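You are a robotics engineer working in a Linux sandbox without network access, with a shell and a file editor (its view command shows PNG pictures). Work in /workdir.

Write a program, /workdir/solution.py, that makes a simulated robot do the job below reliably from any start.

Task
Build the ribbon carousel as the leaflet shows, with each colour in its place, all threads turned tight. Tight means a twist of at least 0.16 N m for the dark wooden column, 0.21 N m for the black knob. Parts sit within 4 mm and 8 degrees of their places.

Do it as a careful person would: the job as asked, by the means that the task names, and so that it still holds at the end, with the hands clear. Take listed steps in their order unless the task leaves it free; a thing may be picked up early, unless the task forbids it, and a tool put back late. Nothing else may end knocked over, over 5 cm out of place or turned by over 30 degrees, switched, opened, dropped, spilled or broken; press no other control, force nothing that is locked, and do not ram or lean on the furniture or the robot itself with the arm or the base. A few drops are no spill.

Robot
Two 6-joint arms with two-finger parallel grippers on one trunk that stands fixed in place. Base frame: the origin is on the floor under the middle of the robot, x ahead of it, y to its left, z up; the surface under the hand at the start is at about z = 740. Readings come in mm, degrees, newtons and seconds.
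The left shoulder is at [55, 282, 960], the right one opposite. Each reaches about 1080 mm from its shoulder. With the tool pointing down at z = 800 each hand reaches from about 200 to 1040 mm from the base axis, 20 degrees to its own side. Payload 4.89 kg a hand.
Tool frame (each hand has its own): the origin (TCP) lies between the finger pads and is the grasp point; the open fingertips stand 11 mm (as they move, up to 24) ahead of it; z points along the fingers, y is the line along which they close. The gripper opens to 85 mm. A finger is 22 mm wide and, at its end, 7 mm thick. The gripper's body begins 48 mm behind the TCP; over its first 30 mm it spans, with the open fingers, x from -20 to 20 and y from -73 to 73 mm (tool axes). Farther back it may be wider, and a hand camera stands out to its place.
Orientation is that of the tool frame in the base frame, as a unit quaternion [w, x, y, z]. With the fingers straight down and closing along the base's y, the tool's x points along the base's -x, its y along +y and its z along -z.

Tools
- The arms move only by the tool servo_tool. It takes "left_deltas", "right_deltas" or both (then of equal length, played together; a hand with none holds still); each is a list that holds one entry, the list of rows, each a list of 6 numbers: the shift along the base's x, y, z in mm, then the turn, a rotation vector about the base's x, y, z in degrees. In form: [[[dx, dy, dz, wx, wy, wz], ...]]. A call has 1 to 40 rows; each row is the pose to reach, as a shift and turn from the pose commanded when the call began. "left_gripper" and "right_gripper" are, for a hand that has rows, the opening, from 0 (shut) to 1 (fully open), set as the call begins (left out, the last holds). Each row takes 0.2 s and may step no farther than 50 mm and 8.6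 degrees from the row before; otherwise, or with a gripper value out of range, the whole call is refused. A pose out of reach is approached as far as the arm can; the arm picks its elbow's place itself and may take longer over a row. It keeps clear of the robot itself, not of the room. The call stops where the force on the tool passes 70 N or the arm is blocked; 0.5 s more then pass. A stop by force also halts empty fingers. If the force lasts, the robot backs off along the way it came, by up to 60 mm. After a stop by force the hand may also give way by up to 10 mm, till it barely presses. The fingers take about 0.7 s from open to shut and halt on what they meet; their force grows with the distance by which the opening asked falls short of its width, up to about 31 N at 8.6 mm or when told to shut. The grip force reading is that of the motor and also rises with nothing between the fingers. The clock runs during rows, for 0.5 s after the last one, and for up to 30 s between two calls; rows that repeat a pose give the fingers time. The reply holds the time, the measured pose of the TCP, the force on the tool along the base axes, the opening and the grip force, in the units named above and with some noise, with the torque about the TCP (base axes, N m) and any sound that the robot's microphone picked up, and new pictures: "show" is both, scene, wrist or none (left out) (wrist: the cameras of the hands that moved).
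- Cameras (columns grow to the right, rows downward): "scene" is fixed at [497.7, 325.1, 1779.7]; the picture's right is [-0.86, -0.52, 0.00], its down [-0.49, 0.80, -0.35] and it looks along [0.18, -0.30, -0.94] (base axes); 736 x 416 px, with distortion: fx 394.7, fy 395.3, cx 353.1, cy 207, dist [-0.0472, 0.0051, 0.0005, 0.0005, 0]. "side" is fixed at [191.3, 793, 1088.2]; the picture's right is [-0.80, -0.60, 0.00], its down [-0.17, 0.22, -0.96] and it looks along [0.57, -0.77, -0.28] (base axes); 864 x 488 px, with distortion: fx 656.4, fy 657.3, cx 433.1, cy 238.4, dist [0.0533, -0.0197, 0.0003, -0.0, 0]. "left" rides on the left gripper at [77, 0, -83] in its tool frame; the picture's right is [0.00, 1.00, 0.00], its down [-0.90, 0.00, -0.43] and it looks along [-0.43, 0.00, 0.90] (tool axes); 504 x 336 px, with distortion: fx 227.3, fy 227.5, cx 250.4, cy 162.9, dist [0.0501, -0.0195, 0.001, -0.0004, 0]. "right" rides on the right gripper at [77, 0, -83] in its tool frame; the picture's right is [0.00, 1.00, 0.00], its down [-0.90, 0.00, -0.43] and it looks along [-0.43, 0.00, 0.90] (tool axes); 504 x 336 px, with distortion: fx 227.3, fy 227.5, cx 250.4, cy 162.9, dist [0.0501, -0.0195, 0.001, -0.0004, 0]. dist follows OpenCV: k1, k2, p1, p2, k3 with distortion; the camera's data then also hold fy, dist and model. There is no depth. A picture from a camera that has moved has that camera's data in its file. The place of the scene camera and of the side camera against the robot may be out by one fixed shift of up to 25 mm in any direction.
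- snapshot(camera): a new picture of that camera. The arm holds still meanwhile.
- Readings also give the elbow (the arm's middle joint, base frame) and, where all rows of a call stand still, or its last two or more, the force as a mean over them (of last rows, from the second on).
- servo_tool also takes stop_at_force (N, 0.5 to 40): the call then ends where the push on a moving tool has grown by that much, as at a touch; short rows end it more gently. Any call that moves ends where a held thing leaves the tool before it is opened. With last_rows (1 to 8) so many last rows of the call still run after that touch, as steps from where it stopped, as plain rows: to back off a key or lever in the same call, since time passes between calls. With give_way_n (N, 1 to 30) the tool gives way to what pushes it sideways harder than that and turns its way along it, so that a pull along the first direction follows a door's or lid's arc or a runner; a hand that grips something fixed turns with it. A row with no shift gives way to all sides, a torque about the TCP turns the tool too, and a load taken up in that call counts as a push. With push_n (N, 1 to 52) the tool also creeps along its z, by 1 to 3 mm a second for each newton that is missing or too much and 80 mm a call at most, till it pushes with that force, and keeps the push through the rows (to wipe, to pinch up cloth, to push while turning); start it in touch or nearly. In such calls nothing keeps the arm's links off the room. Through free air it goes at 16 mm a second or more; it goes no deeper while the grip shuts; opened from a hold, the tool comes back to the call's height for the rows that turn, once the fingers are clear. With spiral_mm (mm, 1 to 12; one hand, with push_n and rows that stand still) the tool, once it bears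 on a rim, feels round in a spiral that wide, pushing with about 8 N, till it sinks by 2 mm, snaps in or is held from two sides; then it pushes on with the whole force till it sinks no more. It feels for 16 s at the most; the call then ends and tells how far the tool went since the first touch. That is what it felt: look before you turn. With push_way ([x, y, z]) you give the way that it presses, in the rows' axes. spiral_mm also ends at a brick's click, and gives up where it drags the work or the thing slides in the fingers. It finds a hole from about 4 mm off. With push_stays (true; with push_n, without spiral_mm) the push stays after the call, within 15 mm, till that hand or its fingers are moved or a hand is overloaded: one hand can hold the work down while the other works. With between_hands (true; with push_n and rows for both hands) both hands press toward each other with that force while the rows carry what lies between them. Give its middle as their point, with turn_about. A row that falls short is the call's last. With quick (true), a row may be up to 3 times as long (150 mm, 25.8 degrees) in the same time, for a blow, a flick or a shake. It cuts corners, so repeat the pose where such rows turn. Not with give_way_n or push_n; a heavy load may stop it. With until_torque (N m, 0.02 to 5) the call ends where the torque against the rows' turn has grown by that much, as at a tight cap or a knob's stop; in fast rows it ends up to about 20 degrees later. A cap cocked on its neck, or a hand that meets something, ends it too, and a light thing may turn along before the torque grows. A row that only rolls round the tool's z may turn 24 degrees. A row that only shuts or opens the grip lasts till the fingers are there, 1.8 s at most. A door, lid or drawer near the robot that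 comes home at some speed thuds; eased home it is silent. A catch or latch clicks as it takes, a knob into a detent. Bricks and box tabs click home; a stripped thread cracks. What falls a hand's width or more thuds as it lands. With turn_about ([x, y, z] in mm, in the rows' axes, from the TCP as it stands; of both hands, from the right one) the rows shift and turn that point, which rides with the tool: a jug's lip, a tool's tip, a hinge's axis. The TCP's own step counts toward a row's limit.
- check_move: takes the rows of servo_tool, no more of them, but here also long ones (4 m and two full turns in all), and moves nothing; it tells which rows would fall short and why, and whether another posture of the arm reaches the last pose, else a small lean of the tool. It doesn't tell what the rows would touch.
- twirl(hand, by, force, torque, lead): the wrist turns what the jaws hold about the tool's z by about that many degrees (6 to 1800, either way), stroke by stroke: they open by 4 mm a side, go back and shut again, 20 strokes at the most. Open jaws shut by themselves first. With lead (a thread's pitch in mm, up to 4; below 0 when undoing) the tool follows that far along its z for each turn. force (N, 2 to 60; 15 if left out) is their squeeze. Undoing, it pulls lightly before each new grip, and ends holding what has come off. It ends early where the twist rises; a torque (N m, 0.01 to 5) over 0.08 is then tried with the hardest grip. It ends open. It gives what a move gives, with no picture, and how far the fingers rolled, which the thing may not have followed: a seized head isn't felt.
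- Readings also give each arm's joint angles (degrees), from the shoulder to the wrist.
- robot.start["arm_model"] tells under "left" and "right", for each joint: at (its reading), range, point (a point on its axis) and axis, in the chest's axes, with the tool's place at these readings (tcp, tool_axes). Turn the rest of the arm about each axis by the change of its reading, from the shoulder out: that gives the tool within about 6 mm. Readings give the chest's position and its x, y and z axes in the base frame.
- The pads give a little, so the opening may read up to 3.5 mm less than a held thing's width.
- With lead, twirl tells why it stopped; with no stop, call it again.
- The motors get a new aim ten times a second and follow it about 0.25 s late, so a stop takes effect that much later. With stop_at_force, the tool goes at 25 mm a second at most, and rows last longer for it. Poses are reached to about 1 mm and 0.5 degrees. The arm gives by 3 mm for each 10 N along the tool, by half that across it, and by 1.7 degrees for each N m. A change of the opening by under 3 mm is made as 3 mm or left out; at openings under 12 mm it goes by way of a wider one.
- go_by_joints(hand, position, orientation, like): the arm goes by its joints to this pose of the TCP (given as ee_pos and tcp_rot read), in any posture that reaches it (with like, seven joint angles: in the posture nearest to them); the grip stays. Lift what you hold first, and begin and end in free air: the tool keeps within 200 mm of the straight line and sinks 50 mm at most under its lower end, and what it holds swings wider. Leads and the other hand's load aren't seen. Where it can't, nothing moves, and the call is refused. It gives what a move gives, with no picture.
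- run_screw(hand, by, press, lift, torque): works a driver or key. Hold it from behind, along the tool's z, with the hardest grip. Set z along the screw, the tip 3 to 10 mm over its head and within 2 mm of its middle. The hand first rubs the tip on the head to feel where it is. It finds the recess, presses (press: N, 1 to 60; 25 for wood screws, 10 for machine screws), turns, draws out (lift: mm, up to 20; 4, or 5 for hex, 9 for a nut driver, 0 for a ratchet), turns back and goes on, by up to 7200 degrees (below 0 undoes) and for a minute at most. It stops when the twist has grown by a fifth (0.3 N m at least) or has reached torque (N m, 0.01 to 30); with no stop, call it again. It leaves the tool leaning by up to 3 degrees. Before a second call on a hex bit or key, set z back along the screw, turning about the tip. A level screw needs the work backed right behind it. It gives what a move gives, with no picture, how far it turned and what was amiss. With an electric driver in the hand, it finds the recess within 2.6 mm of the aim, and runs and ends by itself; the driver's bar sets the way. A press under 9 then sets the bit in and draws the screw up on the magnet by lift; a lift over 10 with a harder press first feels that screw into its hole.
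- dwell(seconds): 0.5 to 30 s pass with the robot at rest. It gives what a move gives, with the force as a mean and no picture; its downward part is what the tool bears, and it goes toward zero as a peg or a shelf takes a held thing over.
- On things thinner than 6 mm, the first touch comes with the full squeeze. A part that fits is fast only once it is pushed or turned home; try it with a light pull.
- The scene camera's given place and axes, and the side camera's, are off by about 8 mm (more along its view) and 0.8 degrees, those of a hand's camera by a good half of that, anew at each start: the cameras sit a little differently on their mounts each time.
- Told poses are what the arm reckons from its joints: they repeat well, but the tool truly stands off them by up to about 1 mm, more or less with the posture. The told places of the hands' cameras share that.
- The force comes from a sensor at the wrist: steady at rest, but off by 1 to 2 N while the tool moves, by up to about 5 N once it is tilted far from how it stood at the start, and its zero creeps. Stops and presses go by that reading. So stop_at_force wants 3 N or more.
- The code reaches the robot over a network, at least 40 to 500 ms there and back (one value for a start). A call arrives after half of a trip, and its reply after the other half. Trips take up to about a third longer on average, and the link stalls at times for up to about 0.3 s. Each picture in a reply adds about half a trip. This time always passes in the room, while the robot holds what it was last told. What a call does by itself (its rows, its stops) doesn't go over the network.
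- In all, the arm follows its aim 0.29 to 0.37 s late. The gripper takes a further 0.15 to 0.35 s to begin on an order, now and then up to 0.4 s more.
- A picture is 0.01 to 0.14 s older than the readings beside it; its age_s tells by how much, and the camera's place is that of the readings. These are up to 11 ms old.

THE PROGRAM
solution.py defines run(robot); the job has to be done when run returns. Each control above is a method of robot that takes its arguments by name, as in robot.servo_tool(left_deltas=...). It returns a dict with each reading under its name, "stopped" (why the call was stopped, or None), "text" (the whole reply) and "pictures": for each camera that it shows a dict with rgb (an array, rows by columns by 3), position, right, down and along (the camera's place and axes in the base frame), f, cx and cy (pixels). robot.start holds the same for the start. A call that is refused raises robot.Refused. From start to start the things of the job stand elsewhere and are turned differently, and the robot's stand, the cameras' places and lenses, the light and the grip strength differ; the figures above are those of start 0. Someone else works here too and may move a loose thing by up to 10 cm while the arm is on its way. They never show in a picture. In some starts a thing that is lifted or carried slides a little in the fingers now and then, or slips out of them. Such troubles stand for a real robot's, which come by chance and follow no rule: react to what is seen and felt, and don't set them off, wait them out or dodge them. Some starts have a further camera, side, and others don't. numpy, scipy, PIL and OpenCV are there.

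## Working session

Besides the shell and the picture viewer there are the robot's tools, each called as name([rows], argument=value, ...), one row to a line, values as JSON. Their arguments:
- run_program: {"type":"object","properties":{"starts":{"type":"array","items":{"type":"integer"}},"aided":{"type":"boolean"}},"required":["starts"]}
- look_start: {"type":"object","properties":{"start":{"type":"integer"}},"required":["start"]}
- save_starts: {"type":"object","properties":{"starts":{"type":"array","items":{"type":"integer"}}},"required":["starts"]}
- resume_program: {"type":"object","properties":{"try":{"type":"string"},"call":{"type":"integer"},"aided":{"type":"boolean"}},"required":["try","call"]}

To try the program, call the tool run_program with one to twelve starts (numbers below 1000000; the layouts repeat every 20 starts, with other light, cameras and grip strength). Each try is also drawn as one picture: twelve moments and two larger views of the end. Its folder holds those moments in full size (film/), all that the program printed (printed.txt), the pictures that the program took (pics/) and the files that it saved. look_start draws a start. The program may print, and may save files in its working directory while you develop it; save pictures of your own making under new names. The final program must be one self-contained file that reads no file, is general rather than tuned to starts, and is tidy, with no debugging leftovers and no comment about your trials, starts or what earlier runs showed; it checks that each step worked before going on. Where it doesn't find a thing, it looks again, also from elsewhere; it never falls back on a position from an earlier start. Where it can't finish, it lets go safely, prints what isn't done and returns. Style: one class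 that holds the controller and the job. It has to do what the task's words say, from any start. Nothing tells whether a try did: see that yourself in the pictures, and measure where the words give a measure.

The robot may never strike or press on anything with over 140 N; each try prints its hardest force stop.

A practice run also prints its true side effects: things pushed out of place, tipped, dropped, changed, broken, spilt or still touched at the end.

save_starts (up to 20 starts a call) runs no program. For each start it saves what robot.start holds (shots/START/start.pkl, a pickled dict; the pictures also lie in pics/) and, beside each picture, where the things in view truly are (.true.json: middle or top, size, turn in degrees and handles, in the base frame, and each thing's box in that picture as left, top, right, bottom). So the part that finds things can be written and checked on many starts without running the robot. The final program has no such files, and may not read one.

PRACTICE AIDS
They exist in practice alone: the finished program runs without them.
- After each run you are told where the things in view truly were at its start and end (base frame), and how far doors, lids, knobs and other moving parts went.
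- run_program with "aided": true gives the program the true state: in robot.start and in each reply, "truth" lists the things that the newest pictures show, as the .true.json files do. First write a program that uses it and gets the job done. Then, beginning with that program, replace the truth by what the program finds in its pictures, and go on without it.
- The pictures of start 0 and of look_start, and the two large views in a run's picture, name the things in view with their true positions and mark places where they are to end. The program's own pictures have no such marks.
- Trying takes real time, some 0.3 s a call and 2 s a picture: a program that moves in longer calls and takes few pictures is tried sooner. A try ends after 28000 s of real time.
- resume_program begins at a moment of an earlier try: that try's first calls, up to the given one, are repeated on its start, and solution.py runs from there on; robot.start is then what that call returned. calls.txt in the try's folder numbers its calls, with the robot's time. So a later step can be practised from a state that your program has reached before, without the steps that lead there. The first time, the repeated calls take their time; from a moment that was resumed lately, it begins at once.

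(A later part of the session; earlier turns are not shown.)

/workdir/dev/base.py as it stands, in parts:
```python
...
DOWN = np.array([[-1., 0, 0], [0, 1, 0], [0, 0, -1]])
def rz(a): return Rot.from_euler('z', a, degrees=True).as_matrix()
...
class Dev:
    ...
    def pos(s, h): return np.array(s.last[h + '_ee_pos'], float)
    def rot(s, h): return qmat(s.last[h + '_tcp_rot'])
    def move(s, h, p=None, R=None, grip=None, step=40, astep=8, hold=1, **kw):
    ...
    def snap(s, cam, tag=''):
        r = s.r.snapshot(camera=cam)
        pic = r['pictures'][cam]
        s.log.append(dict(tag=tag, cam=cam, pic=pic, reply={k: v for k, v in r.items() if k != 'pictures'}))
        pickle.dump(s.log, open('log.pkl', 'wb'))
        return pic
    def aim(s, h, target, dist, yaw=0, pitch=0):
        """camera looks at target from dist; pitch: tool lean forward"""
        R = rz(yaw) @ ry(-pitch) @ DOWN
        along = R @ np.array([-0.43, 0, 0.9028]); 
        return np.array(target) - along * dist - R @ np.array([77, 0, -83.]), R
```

View /workdir/view/a.png

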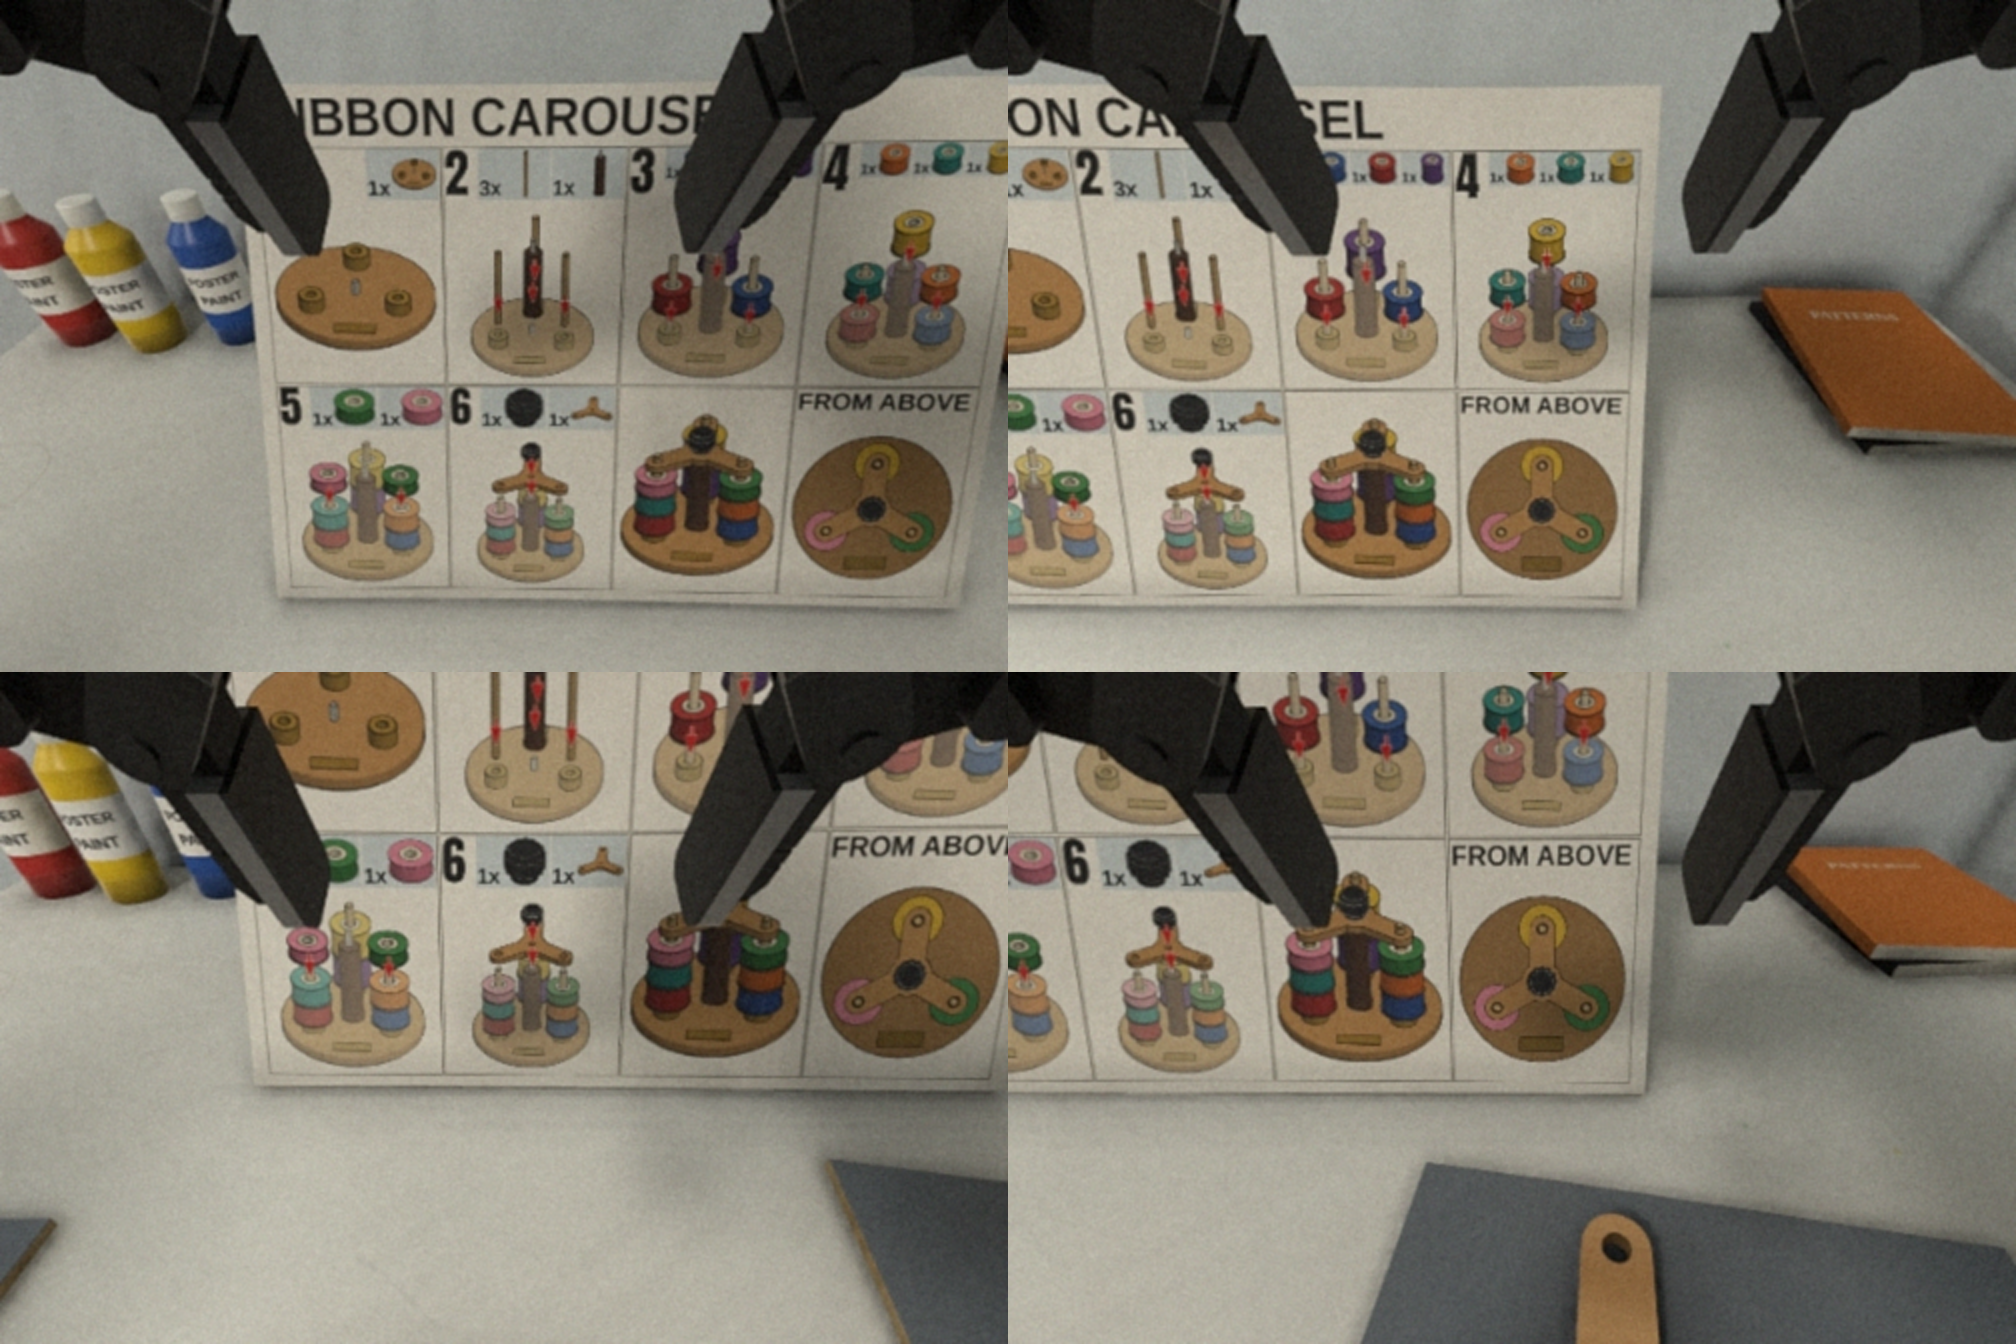

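```bash
cd /workdir; cat > dev/leafcheck.py <<'E'
import cv2,numpy as np,pickle
L=pickle.load(open('runs/003_start0/log.pkl','rb'))
ref=cv2.resize(L[0]['pic']['rgb'][::-1,::-1,::-1],None,fx=2,fy=2,interpolation=cv2.INTER_CUBIC)
cv2.imwrite('view/ref.png',ref)
s0=cv2.imread('shots/0/pics/000_side.png')
H0=cv2.getPerspectiveTransform(np.float32([(208,104),(389,93),(444,228),(281,283)]),np.float32([(0,0),(420,0),(420,297),(0,297)]))
ref=cv2.warpPerspective(s0,H0,(420,297),flags=cv2.INTER_CUBIC)
sift=cv2.SIFT_create(contrastThreshold=0.02)
up=lambda im:cv2.resize(im,None,fx=2,fy=2,interpolation=cv2.INTER_CUBIC)
m=np.zeros(s0.shape[:2],np.uint8);cv2.fillPoly(m,[np.int32([(208,104),(389,93),(444,228),(281,283)])],255)
k0,d0=sift.detectAndCompute(up(s0),up(m))
out=[]
for s in range(20):
    im=up(cv2.imread(f'shots/{s}/pics/000_side.png'))
    k,d=sift.detectAndCompute(im,None)
    ms=[a for a,b in cv2.BFMatcher().knnMatch(d0,d,k=2) if a.distance<0.8*b.distance]
    H,inl=cv2.findHomography(np.float32([k[a.trainIdx].pt for a in ms]),np.float32([k0[a.queryIdx].pt for a in ms])/2,cv2.RANSAC,2)
    w=cv2.warpPerspective(im,H0@H,(420,297),flags=cv2.INTER_CUBIC);cv2.putText(w,str(s),(370,25),0,0.9,(0,0,255),2);out.append(w)
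cv2.imwrite('view/a.png',np.vstack([np.hstack(out[i:i+4]) for i in range(0,20,4)]))
E
python3 dev/leafcheck.py
cat > dev/e2.py <<'E'
def run(robot):
    d = Dev(robot)
    d.move('left', [520, 420, 1080])
    for tag, t, dist, yaw, pitch in (('foot', [711,71,760], 200, 0, 0), ('foot', [711,71,765], 150, 0, -25), ('foot', [711,71,770], 140, 60, 20),
        ('col', [652,-213,860], 150, 0, 0), ('col', [652,-213,830], 200, 0, 30),('spin', [579,-282,850], 150, 0, 0), ('cover', [806,-193,760], 170, 0, -20), ('cover', [806,-193,760], 170, -50, 25), ('knob', [578,-398,755], 150, 0, -10)):
        p, R = d.aim('right', t, dist, yaw, pitch)
        q = d.cmd['right'][0].copy(); q[2] = 960
        d.move('right', q, hold=0)
        d.move('right', [p[0], p[1], 960], R, hold=0)
        r = d.move('right', p, R)
        d.snap('right', tag)
    d.move('right', [578, -398, 1000], DOWN)
E
cat dev/base.py dev/e2.py > solution.py
```

```text
(no output)
```

View /workdir/view/a.png

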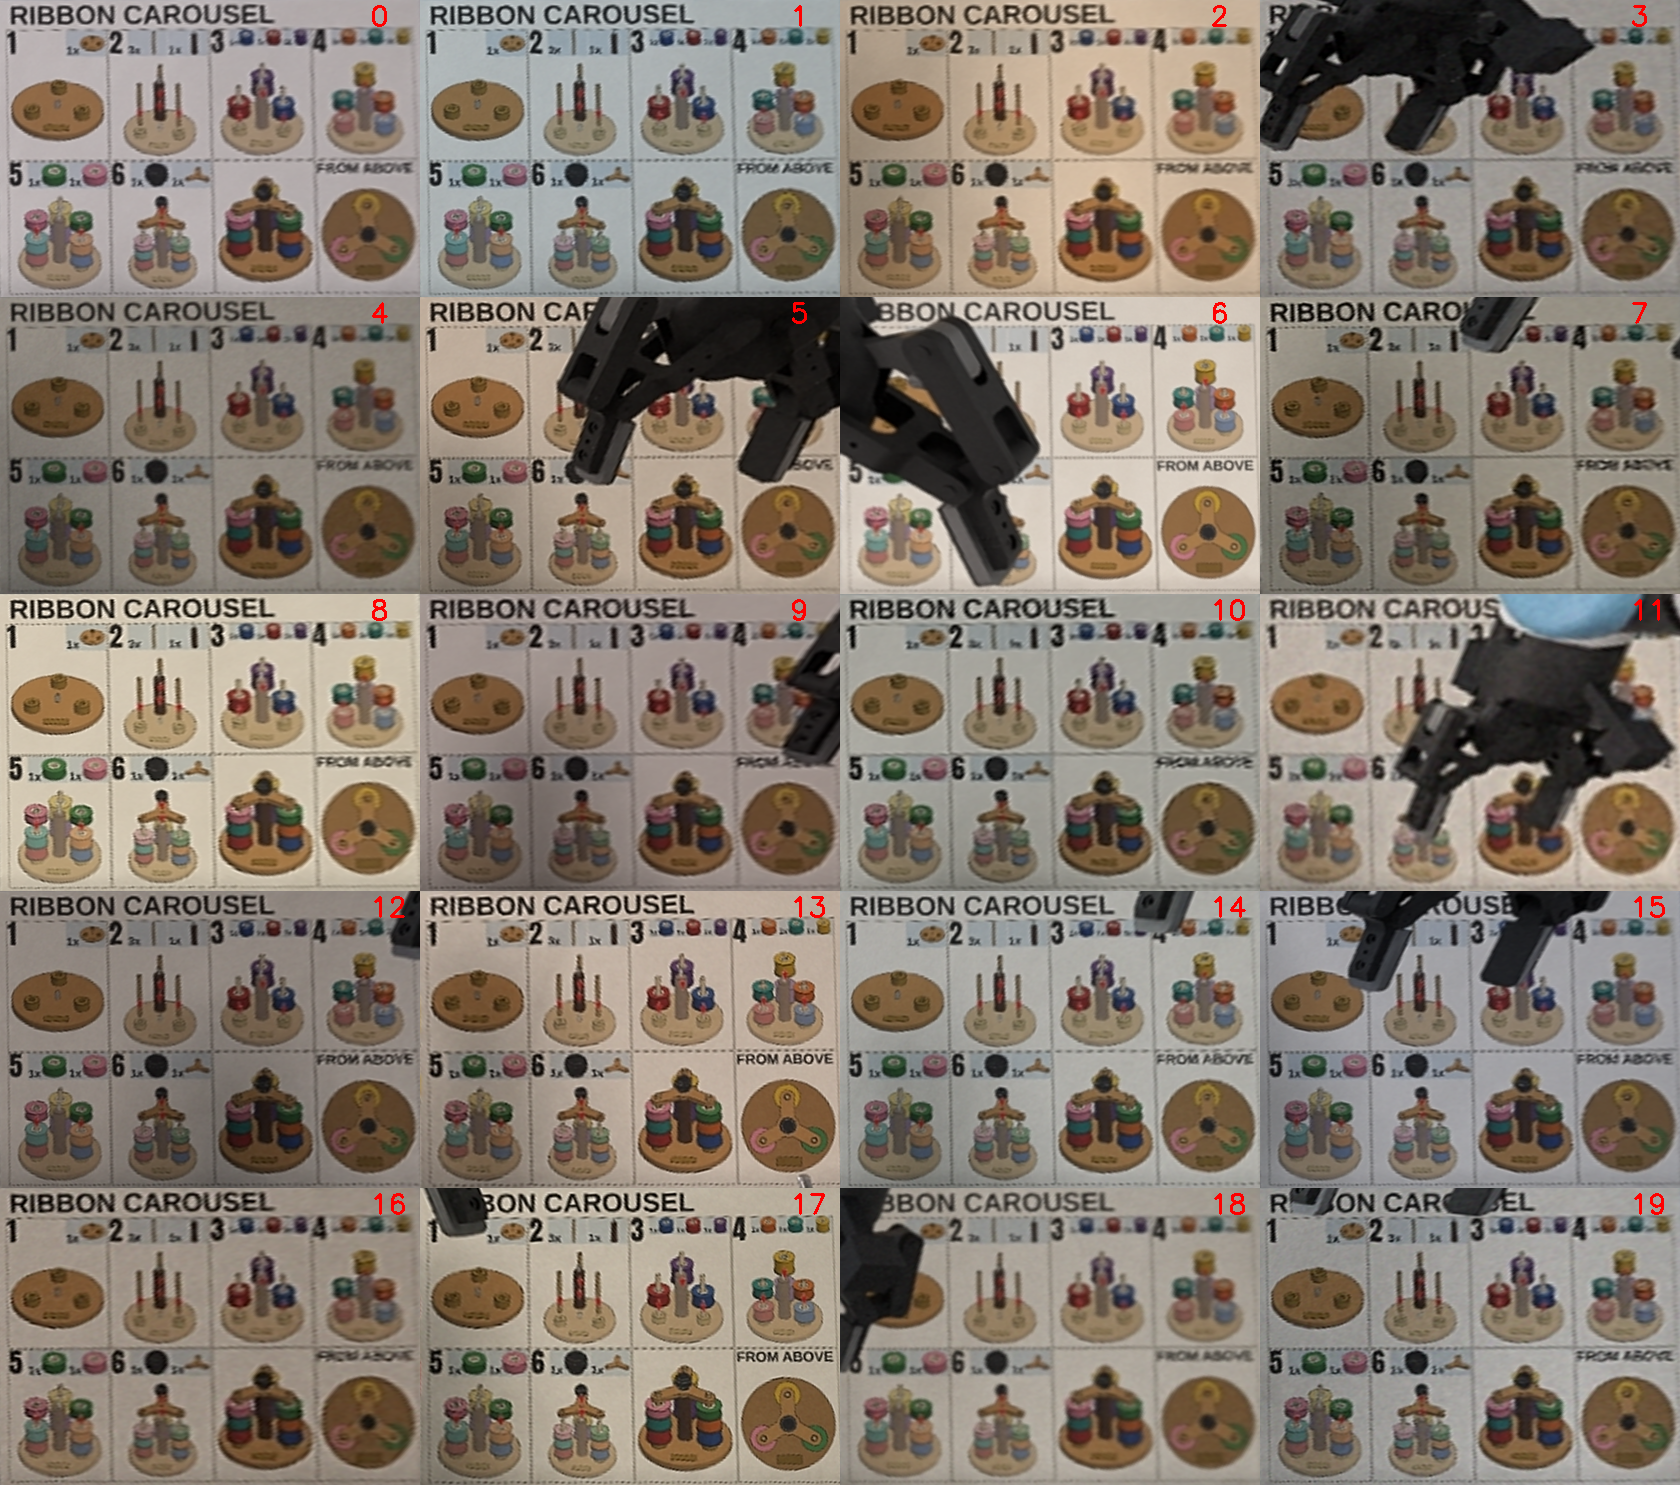

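run_program(starts=[0])

```text
start 0: the program ran to its end; ended at 62 s after 38 calls; force stops 0; side effects: none; picture: runs/004_start0/film.png
truly, at the start (base frame, mm): carousel foot middle [711.0, 71.0, 758.0], turned -91.0 degrees; wooden spindle middle [579.0, -282.0, 807.0], turned -100.0 degrees; wooden spindle middle [653.0, -294.0, 807.0], turned -100.0 degrees; wooden spindle middle [727.0, -307.0, 807.0], turned -100.0 degrees; purple ribbon spool middle [637.0, 382.0, 767.0], turned -96.0 degrees; yellow ribbon spool middle [665.0, 467.0, 765.0], turned -40.0 degrees; red ribbon spool middle [705.0, 283.0, 761.0], turned -90.0 degrees; teal ribbon spool middle [529.0, 375.0, 758.0], turned -135.0 degrees; pink ribbon spool middle [780.0, 290.0, 756.0], turned -53.0 degrees; blue ribbon spool middle [742.0, 451.0, 761.0], turned -8.0 degrees; orange ribbon spool middle [810.0, 365.0, 760.0], turned -90.0 degrees; green ribbon spool middle [586.0, 232.0, 755.0], turned -35.0 degrees; three-armed cover middle [806.0, -193.0, 760.0], turned -100.0 degrees; dark wooden column middle [652.0, -213.0, 808.0], turned -100.0 degrees; black knob middle [578.0, -398.0, 752.0], turned 91.0 degrees; ribbon spool board middle [705.0, 365.0, 743.0], turned -90.0 degrees
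truly, at the end (base frame, mm): carousel foot middle [711.0, 71.0, 758.0], turned -91.0 degrees; wooden spindle middle [579.0, -282.0, 807.0], turned -100.0 degrees; wooden spindle middle [653.0, -294.0, 807.0], turned -100.0 degrees; wooden spindle middle [727.0, -307.0, 807.0], turned -100.0 degrees; purple ribbon spool middle [637.0, 382.0, 767.0], turned -96.0 degrees; yellow ribbon spool middle [665.0, 467.0, 765.0], turned -40.0 degrees; red ribbon spool middle [705.0, 283.0, 761.0], turned -90.0 degrees; teal ribbon spool middle [529.0, 375.0, 758.0], turned -135.0 degrees; pink ribbon spool middle [780.0, 290.0, 756.0], turned -53.0 degrees; blue ribbon spool middle [742.0, 451.0, 761.0], turned -8.0 degrees; orange ribbon spool middle [810.0, 365.0, 760.0], turned -90.0 degrees; green ribbon spool middle [586.0, 232.0, 755.0], turned -35.0 degrees; three-armed cover middle [806.0, -193.0, 760.0], turned -100.0 degrees; dark wooden column middle [652.0, -213.0, 808.0], turned -100.0 degrees; black knob middle [578.0, -398.0, 752.0], turned 91.0 degrees; closet door middle [577.0, -666.0, 1056.0], slid to 880.0 (shut 0.0, open 880.0)
truly, parts that move: closet door slides from 0 (shut) to 880 (open) mm: 880 at the start, 880 to 880 on the way, 880 at the end
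```

```bash
cd /workdir; cat > dev/sheet.py <<'E'
import cv2,pickle,numpy as np,sys
def sheet(ims,cols,out='view/a.png'):
    h=max(i.shape[0] for i in ims);w=max(i.shape[1] for i in ims)
    ims=[cv2.copyMakeBorder(i,0,h-i.shape[0],0,w-i.shape[1],0) for i in ims]
    while len(ims)%cols: ims.append(np.zeros_like(ims[0]))
    cv2.imwrite(out,np.vstack([np.hstack(ims[i:i+cols]) for i in range(0,len(ims),cols)]))
if __name__=='__main__':
    L=pickle.load(open(sys.argv[1]+'/log.pkl','rb'))
    z=float(sys.argv[2]);cols=int(sys.argv[3]);crop=eval(sys.argv[4]) if len(sys.argv)>4 else None
    idx=eval(sys.argv[5]) if len(sys.argv)>5 else range(len(L))
    ims=[]
    for i in idx:
        im=L[i]['pic']['rgb'][:,:,::-1]
        if crop: im=im[crop[1]:crop[3],crop[0]:crop[2]]
        im=cv2.resize(im,None,fx=z,fy=z,interpolation=cv2.INTER_CUBIC)
        im=(255*(im/255.)**0.75).astype(np.uint8)
        cv2.putText(im,f"{i} {L[i]['tag']}",(3,16),0,0.55,(0,255,255),1);ims.append(im)
    sheet(ims,cols)
E
python3 dev/sheet.py runs/004_start0 2.2 3 "(130,50,370,290)"
```

```text
(no output)
```

View /workdir/view/a.png

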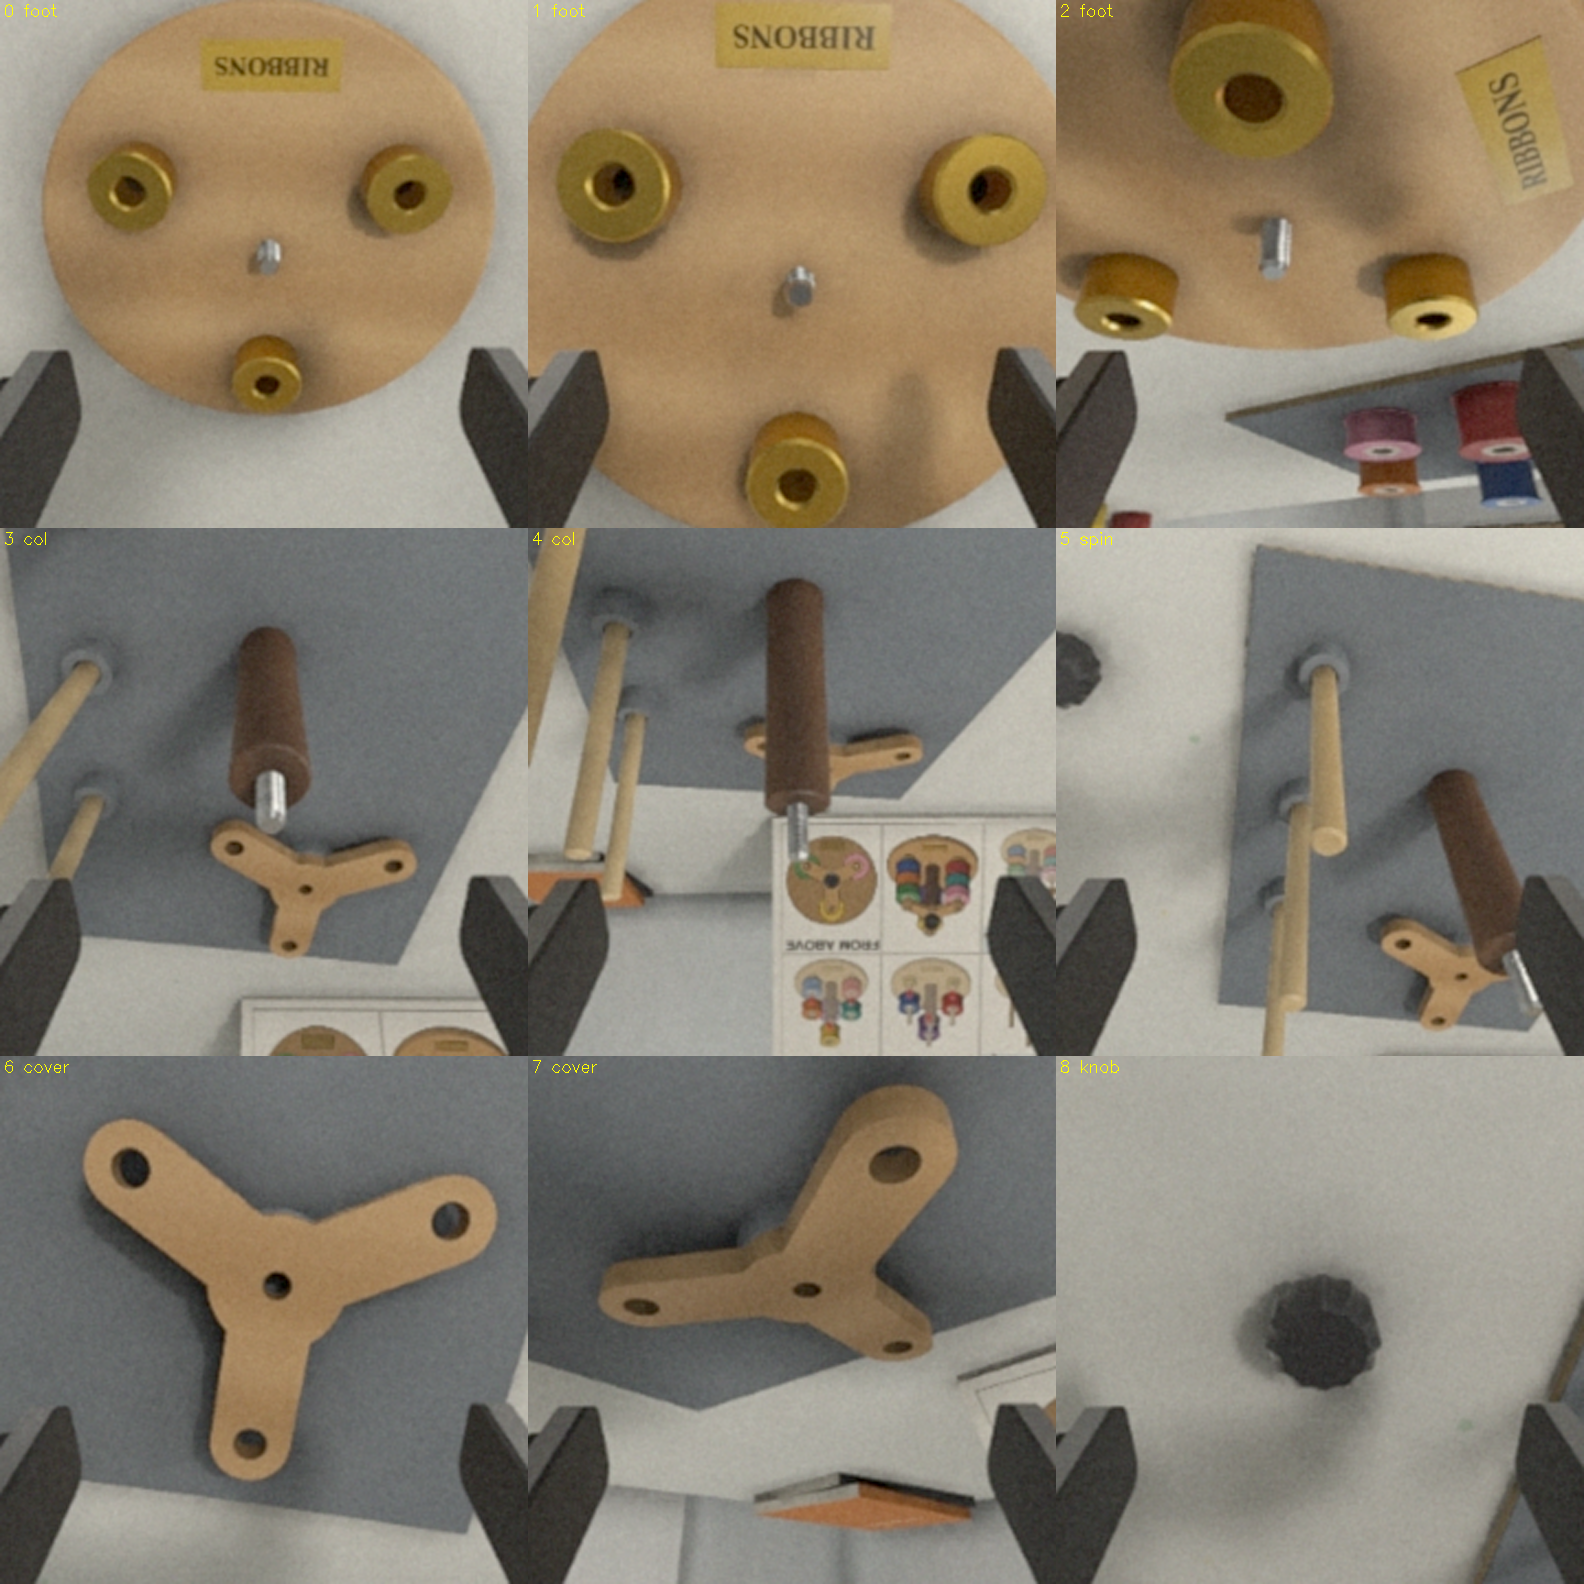

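```bash
cd /workdir; cat >> dev/base.py <<'E'
    def show(s, h, tag='', full=False):
        r = s.last
        if full: print(tag, '|', '; '.join(l for l in r['text'].split('\n') if not l.startswith(('chest', 'left' if h == 'right' else 'right')) and 'elbow' not in l and 'joint' not in l))
        else: print(tag, '| t', r['time_s'], 'p', r[h + '_ee_pos'], 'F', r[h + '_force'], 'T', r[h + '_wrist_torque'], 'o', r[h + '_opening'], 'g', r[h + '_finger_force'], r['stopped'], r.get('sound', ''))
    def sync(s, h): s.cmd[h] = (s.pos(h), s.rot(h))
    def call(s, name, **kw):
        s.last = getattr(s.r, name)(**kw)
        if 'hand' in kw: s.sync(kw['hand'])
        return s.last
    def truth(s, name):
        return [t for t in s.last['truth'] if name in t['name']]
E
cat > dev/e3.py <<'E'
def run(robot):
    d = Dev(robot); h = 'right'
    col = np.array(d.truth('column')[0]['centre']); foot = np.array(d.truth('foot')[0]['centre'])
    p, R = d.aim('left', [foot[0], foot[1], 800], 260, -90, 35)
    print(p)
    d.move('left', [p[0], p[1], 1000], R); d.move('left', p, R)
    d.move(h, [col[0], col[1], 930], DOWN, grip=0.6); d.show(h, 'above')
    d.move(h, [col[0], col[1], 845], step=20); d.show(h, 'down')
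    d.move(h, grip=0.0, hold=5); d.show(h, 'grip')
    d.snap(h, 'held')
    d.move(h, [col[0], col[1], 855], step=2, hold=3); d.show(h, 'lift')
    d.move(h, [col[0], col[1], 990], step=20, hold=3); d.show(h, 'lift')
    d.move(h, [foot[0], foot[1], 990]); d.move(h, [foot[0], foot[1], 885], step=20, hold=3); d.show(h, 'above')
    d.snap('left', 'above'); d.snap(h, 'above'); print([t for t in d.log[-1]['reply']['truth'] if 'col' in t['name'] or 'foot' in t['name']])
    d.move(h, [foot[0], foot[1], 855], step=2, stop_at_force=4); d.show(h, 'touch', True)
    d.move(h, hold=4, push_n=10, spiral_mm=4); d.show(h, 'spiral', True); d.sync(h)
    d.snap('left', 'spiral')
    for i in range(3):
        d.call('twirl', hand=h, by=720, force=25, torque=0.25, lead=1.25); d.show(h, 'twirl', True)
        print(d.truth('col'), d.truth('foot'))
        d.snap('left', 'tw')
E
cat dev/base.py dev/e3.py > solution.py
```

```text
(no output)
```

run_program(starts=[0], aided=true)

```text
start 0: the program ran to its end; ended at 168 s after 21 calls; force stops 0; side effects: none; picture: runs/005_start0/film.png
truly, at the start (base frame, mm): carousel foot middle [711.0, 71.0, 758.0], turned -91.0 degrees; wooden spindle middle [579.0, -282.0, 807.0], turned -100.0 degrees; wooden spindle middle [653.0, -294.0, 807.0], turned -100.0 degrees; wooden spindle middle [727.0, -307.0, 807.0], turned -100.0 degrees; purple ribbon spool middle [637.0, 382.0, 767.0], turned -96.0 degrees; yellow ribbon spool middle [665.0, 467.0, 765.0], turned -40.0 degrees; red ribbon spool middle [705.0, 283.0, 761.0], turned -90.0 degrees; teal ribbon spool middle [529.0, 375.0, 758.0], turned -135.0 degrees; pink ribbon spool middle [780.0, 290.0, 756.0], turned -53.0 degrees; blue ribbon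 spool middle [742.0, 451.0, 761.0], turned -8.0 degrees; orange ribbon spool middle [810.0, 365.0, 760.0], turned -90.0 degrees; green ribbon spool middle [586.0, 232.0, 755.0], turned -35.0 degrees; three-armed cover middle [806.0, -193.0, 760.0], turned -100.0 degrees; dark wooden column middle [652.0, -213.0, 808.0], turned -100.0 degrees; black knob middle [578.0, -398.0, 752.0], turned 91.0 degrees; ribbon spool board middle [705.0, 365.0, 743.0], turned -90.0 degrees
truly, at the end (base frame, mm): carousel foot middle [710.0, 71.0, 758.0], turned -91.0 degrees; wooden spindle middle [579.0, -282.0, 807.0], turned -100.0 degrees; wooden spindle middle [653.0, -294.0, 807.0], turned -100.0 degrees; wooden spindle middle [727.0, -307.0, 807.0], turned -100.0 degrees; purple ribbon spool middle [637.0, 382.0, 767.0], turned -96.0 degrees; yellow ribbon spool middle [665.0, 467.0, 765.0], turned -40.0 degrees; red ribbon spool middle [705.0, 283.0, 761.0], turned -90.0 degrees; teal ribbon spool middle [529.0, 375.0, 758.0], turned -135.0 degrees; pink ribbon spool middle [780.0, 290.0, 756.0], turned -53.0 degrees; blue ribbon spool middle [742.0, 451.0, 761.0], turned -8.0 degrees; orange ribbon spool middle [810.0, 365.0, 760.0], turned -90.0 degrees; green ribbon spool middle [586.0, 232.0, 755.0], turned -35.0 degrees; three-armed cover middle [806.0, -193.0, 760.0], turned -100.0 degrees; dark wooden column middle [710.0, 71.0, 823.0], turned -97.0 degrees; black knob middle [578.0, -398.0, 752.0], turned 91.0 degrees; ribbon spool board middle [705.0, 365.0, 743.0], turned -90.0 degrees
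s far along as the tool got
stopped stopped in row 5 (right hand): it sank and bears again, or is held from two sides; the commanded pose is now the measured one
spiral | time_s: 37.4; right_ee_pos: [710.4, 71.3, 864.3]; right_tcp_rot: [0.0, 0.004, 1.0, -0.002]; right_force: [-1.9, -2.6, 1.1]; right_mean force: [-0.58, 0.76, 7.75]; right_wrist_torque: [0.23, -0.06, -0.01]; right_opening: 25.5; right_finger_force: 31.2; the right tool went since the first touch: [-1.1, -0.1, 0.1]; stopped in row 5 (right hand): it sank and bears again, or is held from two sides; the commanded pose is now the measured one
twirl | time_s: 91.7; right_ee_pos: [710.3, 71.1, 862.4]; right_tcp_rot: [-0.002, 0.006, 1.0, -0.01]; right_force: [-0.1, -0.9, 0.7]; right_mean force: [-0.02, -0.93, 0.6]; right_wrist_torque: [0.14, -0.04, -0.01]; right_opening: 38.4; right_finger_force: 0.1; fingers rolled: 720.0; strokes: 6
[{'name': 'dark wooden column', 'centre': [710.0, 71.0, 825.0], 'size': [28.0, 27.0, 125.0], 'yaw': -101.0, 'tilt': 0, 'foot_top_z': [763.0, 888.0]}] [{'name': 'carousel foot', 'centre': [710.0, 71.0, 758.0], 'size': [172.0, 172.0, 36.0], 'yaw': -90.0, 'tilt': 0, 'foot_top_z': [740.0, 776.0]}]
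twirl | time_s: 153.5; right_ee_pos: [710.1, 71.1, 860.0]; right_tcp_rot: [-0.008, -0.058, 0.998, -0.005]; right_force: [0.2, 0.3, 1.4]; right_mean force: [0.36, 0.21, 1.3]; right_wrist_torque: [-0.06, 0.01, 0.0]; right_opening: 38.4; right_finger_force: 0.1; fingers rolled: 677.0; strokes: 7; stopped: the twist at the wrist rose to the torque asked for
[{'name': 'dark wooden column', 'centre': [710.0, 71.0, 823.0], 'size': [28.0, 27.0, 125.0], 'yaw': -96.0, 'tilt': 0, 'foot_top_z': [760.0, 885.0]}] [{'name': 'carousel foot', 'centre': [710.0, 71.0, 758.0], 'size': [172.0, 172.0, 36.0], 'yaw': -90.0, 'tilt': 0, 'foot_top_z': [740.0, 776.0]}]
twirl | time_s: 167.0; right_ee_pos: [710.2, 71.0, 860.1]; right_tcp_rot: [-0.008, -0.039, 0.999, -0.002]; right_force: [0.5, 0.1, 1.1]; right_mean force: [0.42, 0.14, 1.09]; right_wrist_torque: [0.0, 0.05, -0.01]; right_opening: 38.4; right_finger_force: 0.1; fingers rolled: 0.0; strokes: 2; stopped: the twist at the wrist rose to the torque asked for
[{'name': 'dark wooden column', 'centre': [710.0, 71.0, 823.0], 'size': [28.0, 27.0, 125.0], 'yaw': -97.0, 'tilt': 0, 'foot_top_z': [760.0, 885.0]}] [{'name': 'carousel foot', 'centre': [710.0, 71.0, 758.0], 'size': [172.0, 172.0, 36.0], 'yaw': -91.0, 'tilt': 0, 'foot_top_z': [740.0, 776.0]}]
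```

```bash
cd /workdir; head -14 runs/005_start0/printed.txt; python3 dev/sheet.py runs/005_start0 1.6 4 "(130,30,370,336)"
```

```text
[711.         186.53409668 904.32784139]
above | t 7.3 p [652.1, -213.2, 930.1] F [0.1, 0.2, 1.4] T [-0.04, -0.02, 0.01] o 51.3 g 0.0 None 
down | t 9.5 p [652.0, -212.7, 845.0] F [-0.7, 0.3, 1.6] T [-0.06, -0.12, -0.02] o 51.3 g 0.2 None 
grip | t 12.0 p [652.0, -212.7, 845.0] F [-0.6, 0.2, 1.8] T [-0.06, -0.11, -0.02] o 25.5 g 30.5 None 
lift | t 15.1 p [651.7, -212.7, 855.1] F [0.5, 0.6, -0.4] T [-0.09, 0.05, -0.02] o 25.5 g 30.5 None 
lift | t 18.0 p [651.8, -212.7, 989.8] F [1.1, -0.1, 0.6] T [0.02, 0.14, -0.04] o 25.5 g 30.6 None 
above | t 23.5 p [711.0, 71.7, 884.8] F [0.0, 0.1, 0.2] T [-0.01, -0.03, -0.01] o 25.5 g 31.6 None 
[{'name': 'carousel foot', 'centre': [711.0, 71.0, 758.0], 'size': [172.0, 172.0, 36.0], 'yaw': -91.0, 'tilt': 0, 'foot_top_z': [740.0, 776.0]}, {'name': 'dark wooden column', 'centre': [710.0, 71.0, 848.0], 'size': [28.0, 27.0, 125.0], 'yaw': -100.0, 'tilt': 0, 'foot_top_z': [786.0, 911.0]}]
stopped stopped in row 13 (right hand): the force on the tool changed by as much as was asked; the commanded pose now lies on the row's line, as far along as the tool got
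touch | time_s: 27.8; right_ee_pos: [711.6, 71.6, 864.3]; right_tcp_rot: [0.0, 0.0, 1.0, 0.0]; right_force: [0.2, 0.5, 0.7]; right_wrist_torque: [-0.11, -0.05, 0.02]; right_opening: 25.5; right_finger_force: 31.2; stopped in row 13 (right hand): the force on the tool changed by as much as was asked; the commanded pose now lies on the row's line, as far along as the tool got
stopped stopped in row 5 (right hand): it sank and bears again, or is held from two sides; the commanded pose is now the measured one
spiral | time_s: 37.4; right_ee_pos: [710.4, 71.3, 864.3]; right_tcp_rot: [0.0, 0.004, 1.0, -0.002]; right_force: [-1.9, -2.6, 1.1]; right_mean force: [-0.58, 0.76, 7.75]; right_wrist_torque: [0.23, -0.06, -0.01]; right_opening: 25.5; right_finger_force: 31.2; the right tool went since the first touch: [-1.1, -0.1, 0.1]; stopped in row 5 (right hand): it sank and bears again, or is held from two sides; the commanded pose is now the measured one
twirl | time_s: 91.7; right_ee_pos: [710.3, 71.1, 862.4]; right_tcp_rot: [-0.002, 0.006, 1.0, -0.01]; right_force: [-0.1, -0.9, 0.7]; right_mean force: [-0.02, -0.93, 0.6]; right_wrist_torque: [0.14, -0.04, -0.01]; right_opening: 38.4; right_finger_force: 0.1; fingers rolled: 720.0; strokes: 6
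[{'name': 'dark wooden column', 'centre': [710.0, 71.0, 825.0], 'size': [28.0, 27.0, 125.0], 'yaw': -101.0, 'tilt': 0, 'foot_top_z': [763.0, 888.0]}] [{'name': 'carousel foot', 'centre': [710.0, 71.0, 758.0], 'size': [172.0, 172.0, 36.0], 'yaw': -90.0, 'tilt': 0, 'foot_top_z': [740.0, 776.0]}]
```

View /workdir/view/a.png

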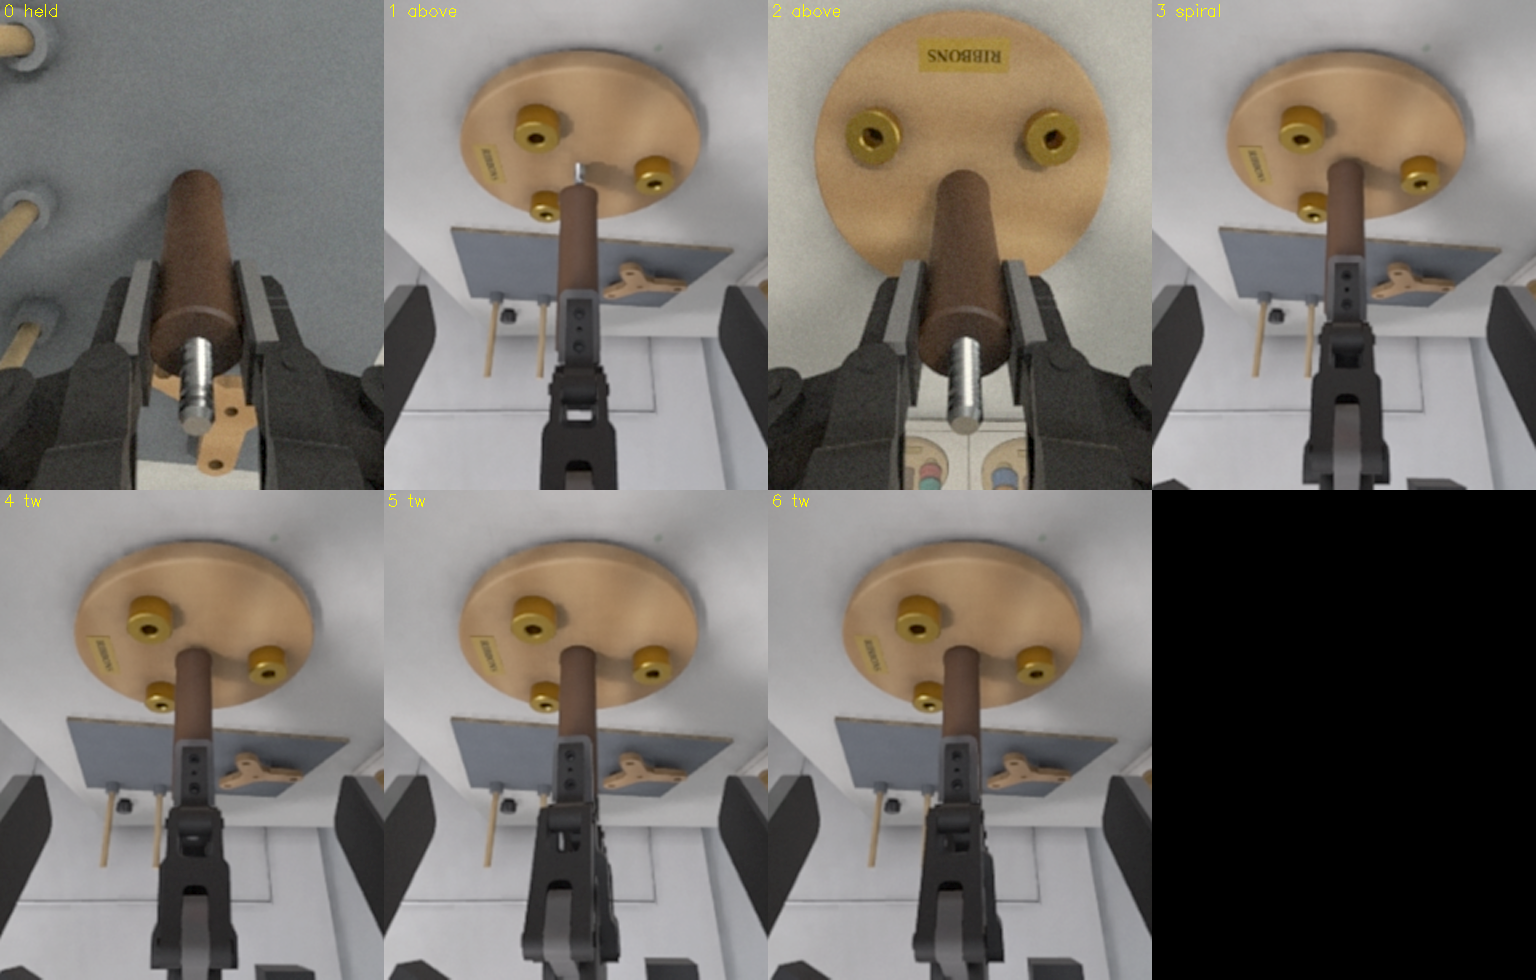

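View /workdir/runs/005_start0/film.png

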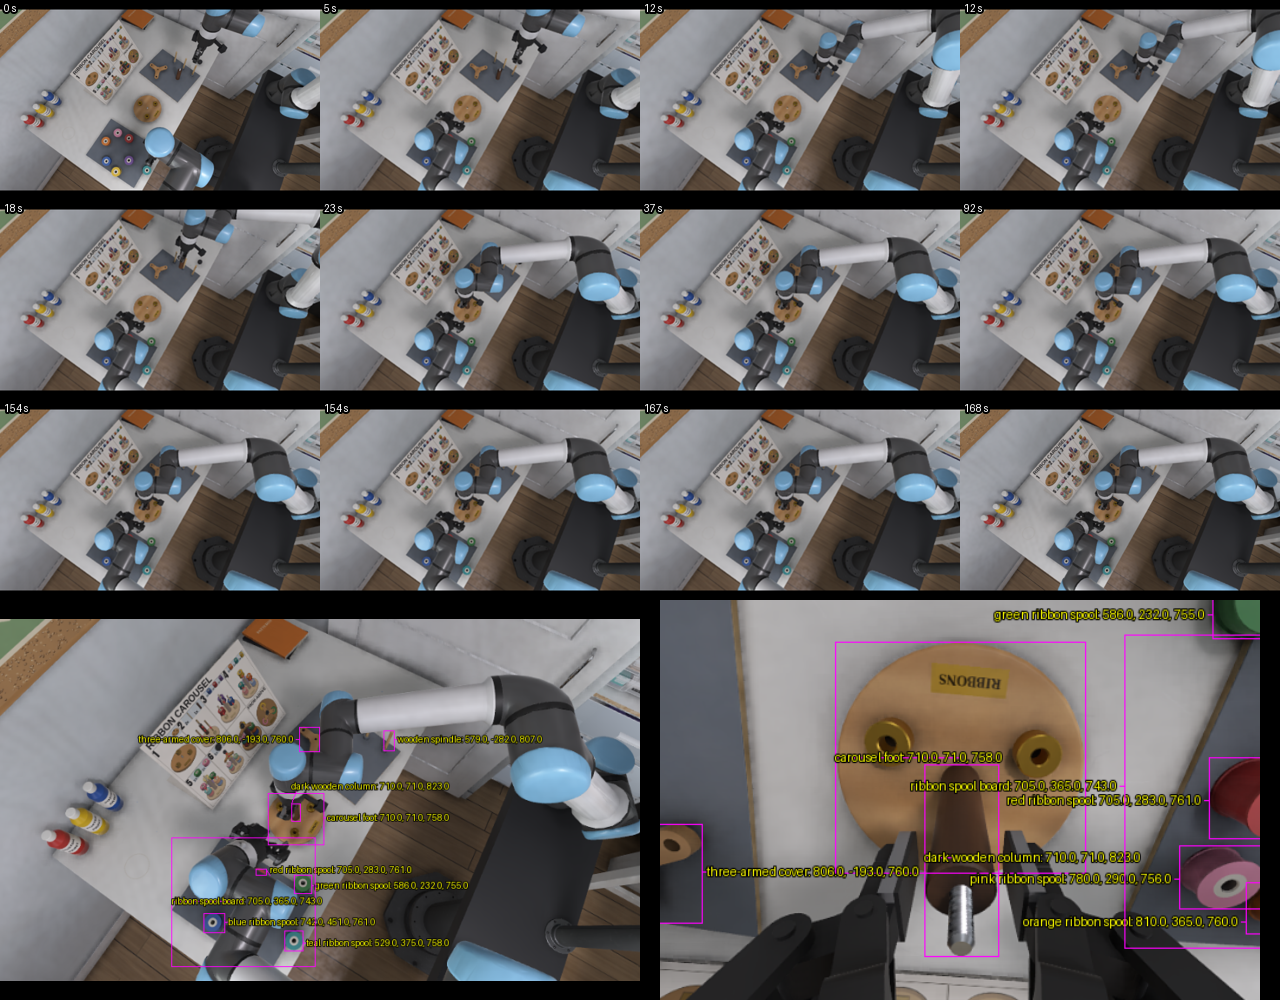

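```bash
cd /workdir; cat > dev/e4.py <<'E'
def run(robot):
    d = Dev(robot); h = 'right'
    foot = np.array([710.3, 71.1])
    d.move(h, grip=0.0, hold=6); d.show(h, 'grip')
    R0 = d.rot(h)
    for i in range(5):
        d.move(h, R=rz(-0.5 * (i + 1)) @ R0, hold=3); d.show(h, 'turn'); print(d.truth('col')[0]['yaw'], d.truth('foot')[0]['yaw'])
    d.move(h, R=R0, hold=2); d.move(h, grip=0.5, hold=4)
    d.move(h, [710, 71, 1020]); 
    d.move('left', [650, 330, 1000])
    for k, (sp, a) in enumerate((([579, -282], 239.5), ([653, -294], -0.5), ([727, -307], 119.5))):
        d.move(h, [sp[0], sp[1], 1020], DOWN, grip=0.35)
        d.move(h, [sp[0], sp[1], 862], step=25); d.show(h, 'down')
        d.move(h, grip=0.0, hold=5); d.show(h, 'grip')
        d.move(h, [sp[0], sp[1], 880], step=3, hold=3); d.show(h, 'lift')
        d.move(h, [sp[0], sp[1], 1020], step=25, hold=1); d.show(h, 'lift')
        t = foot + 55 * np.array([np.cos(np.radians(a)), np.sin(np.radians(a))])
        yaw = (a + 90) % 180 - 90
        d.move(h, [t[0], t[1], 1020], rz(yaw) @ DOWN); d.move(h, [t[0], t[1], 900], step=20, hold=3); d.show(h, 'above')
        d.snap(h, 'above'); print([t for t in d.log[-1]['reply']['truth'] if 'spindle' in t['name'] or 'foot' in t['name']])
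        d.move(h, [t[0], t[1], 860], step=2, stop_at_force=4); d.show(h, 'touch', True)
        d.move(h, hold=4, push_n=20, spiral_mm=4); d.show(h, 'spiral', True); d.sync(h)
        print(d.truth('spindle'))
        d.move(h, hold=10, push_n=40); d.show(h, 'push', True); d.sync(h)
        print(d.truth('spindle'))
        p = d.pos(h)
        d.move(h, p + [0, 0, 3], step=1, hold=3); d.show(h, 'pull')
        print(d.truth('spindle'))
        d.move(h, grip=0.3, hold=4); d.move(h, [t[0], t[1], 1020]); d.snap(h, 'after')
        print([t for t in d.log[-1]['reply']['truth'] if 'spindle' in t['name'] or 'foot' in t['name']])
E
cat dev/base.py dev/e4.py > solution.py
```

```text
(no output)
```

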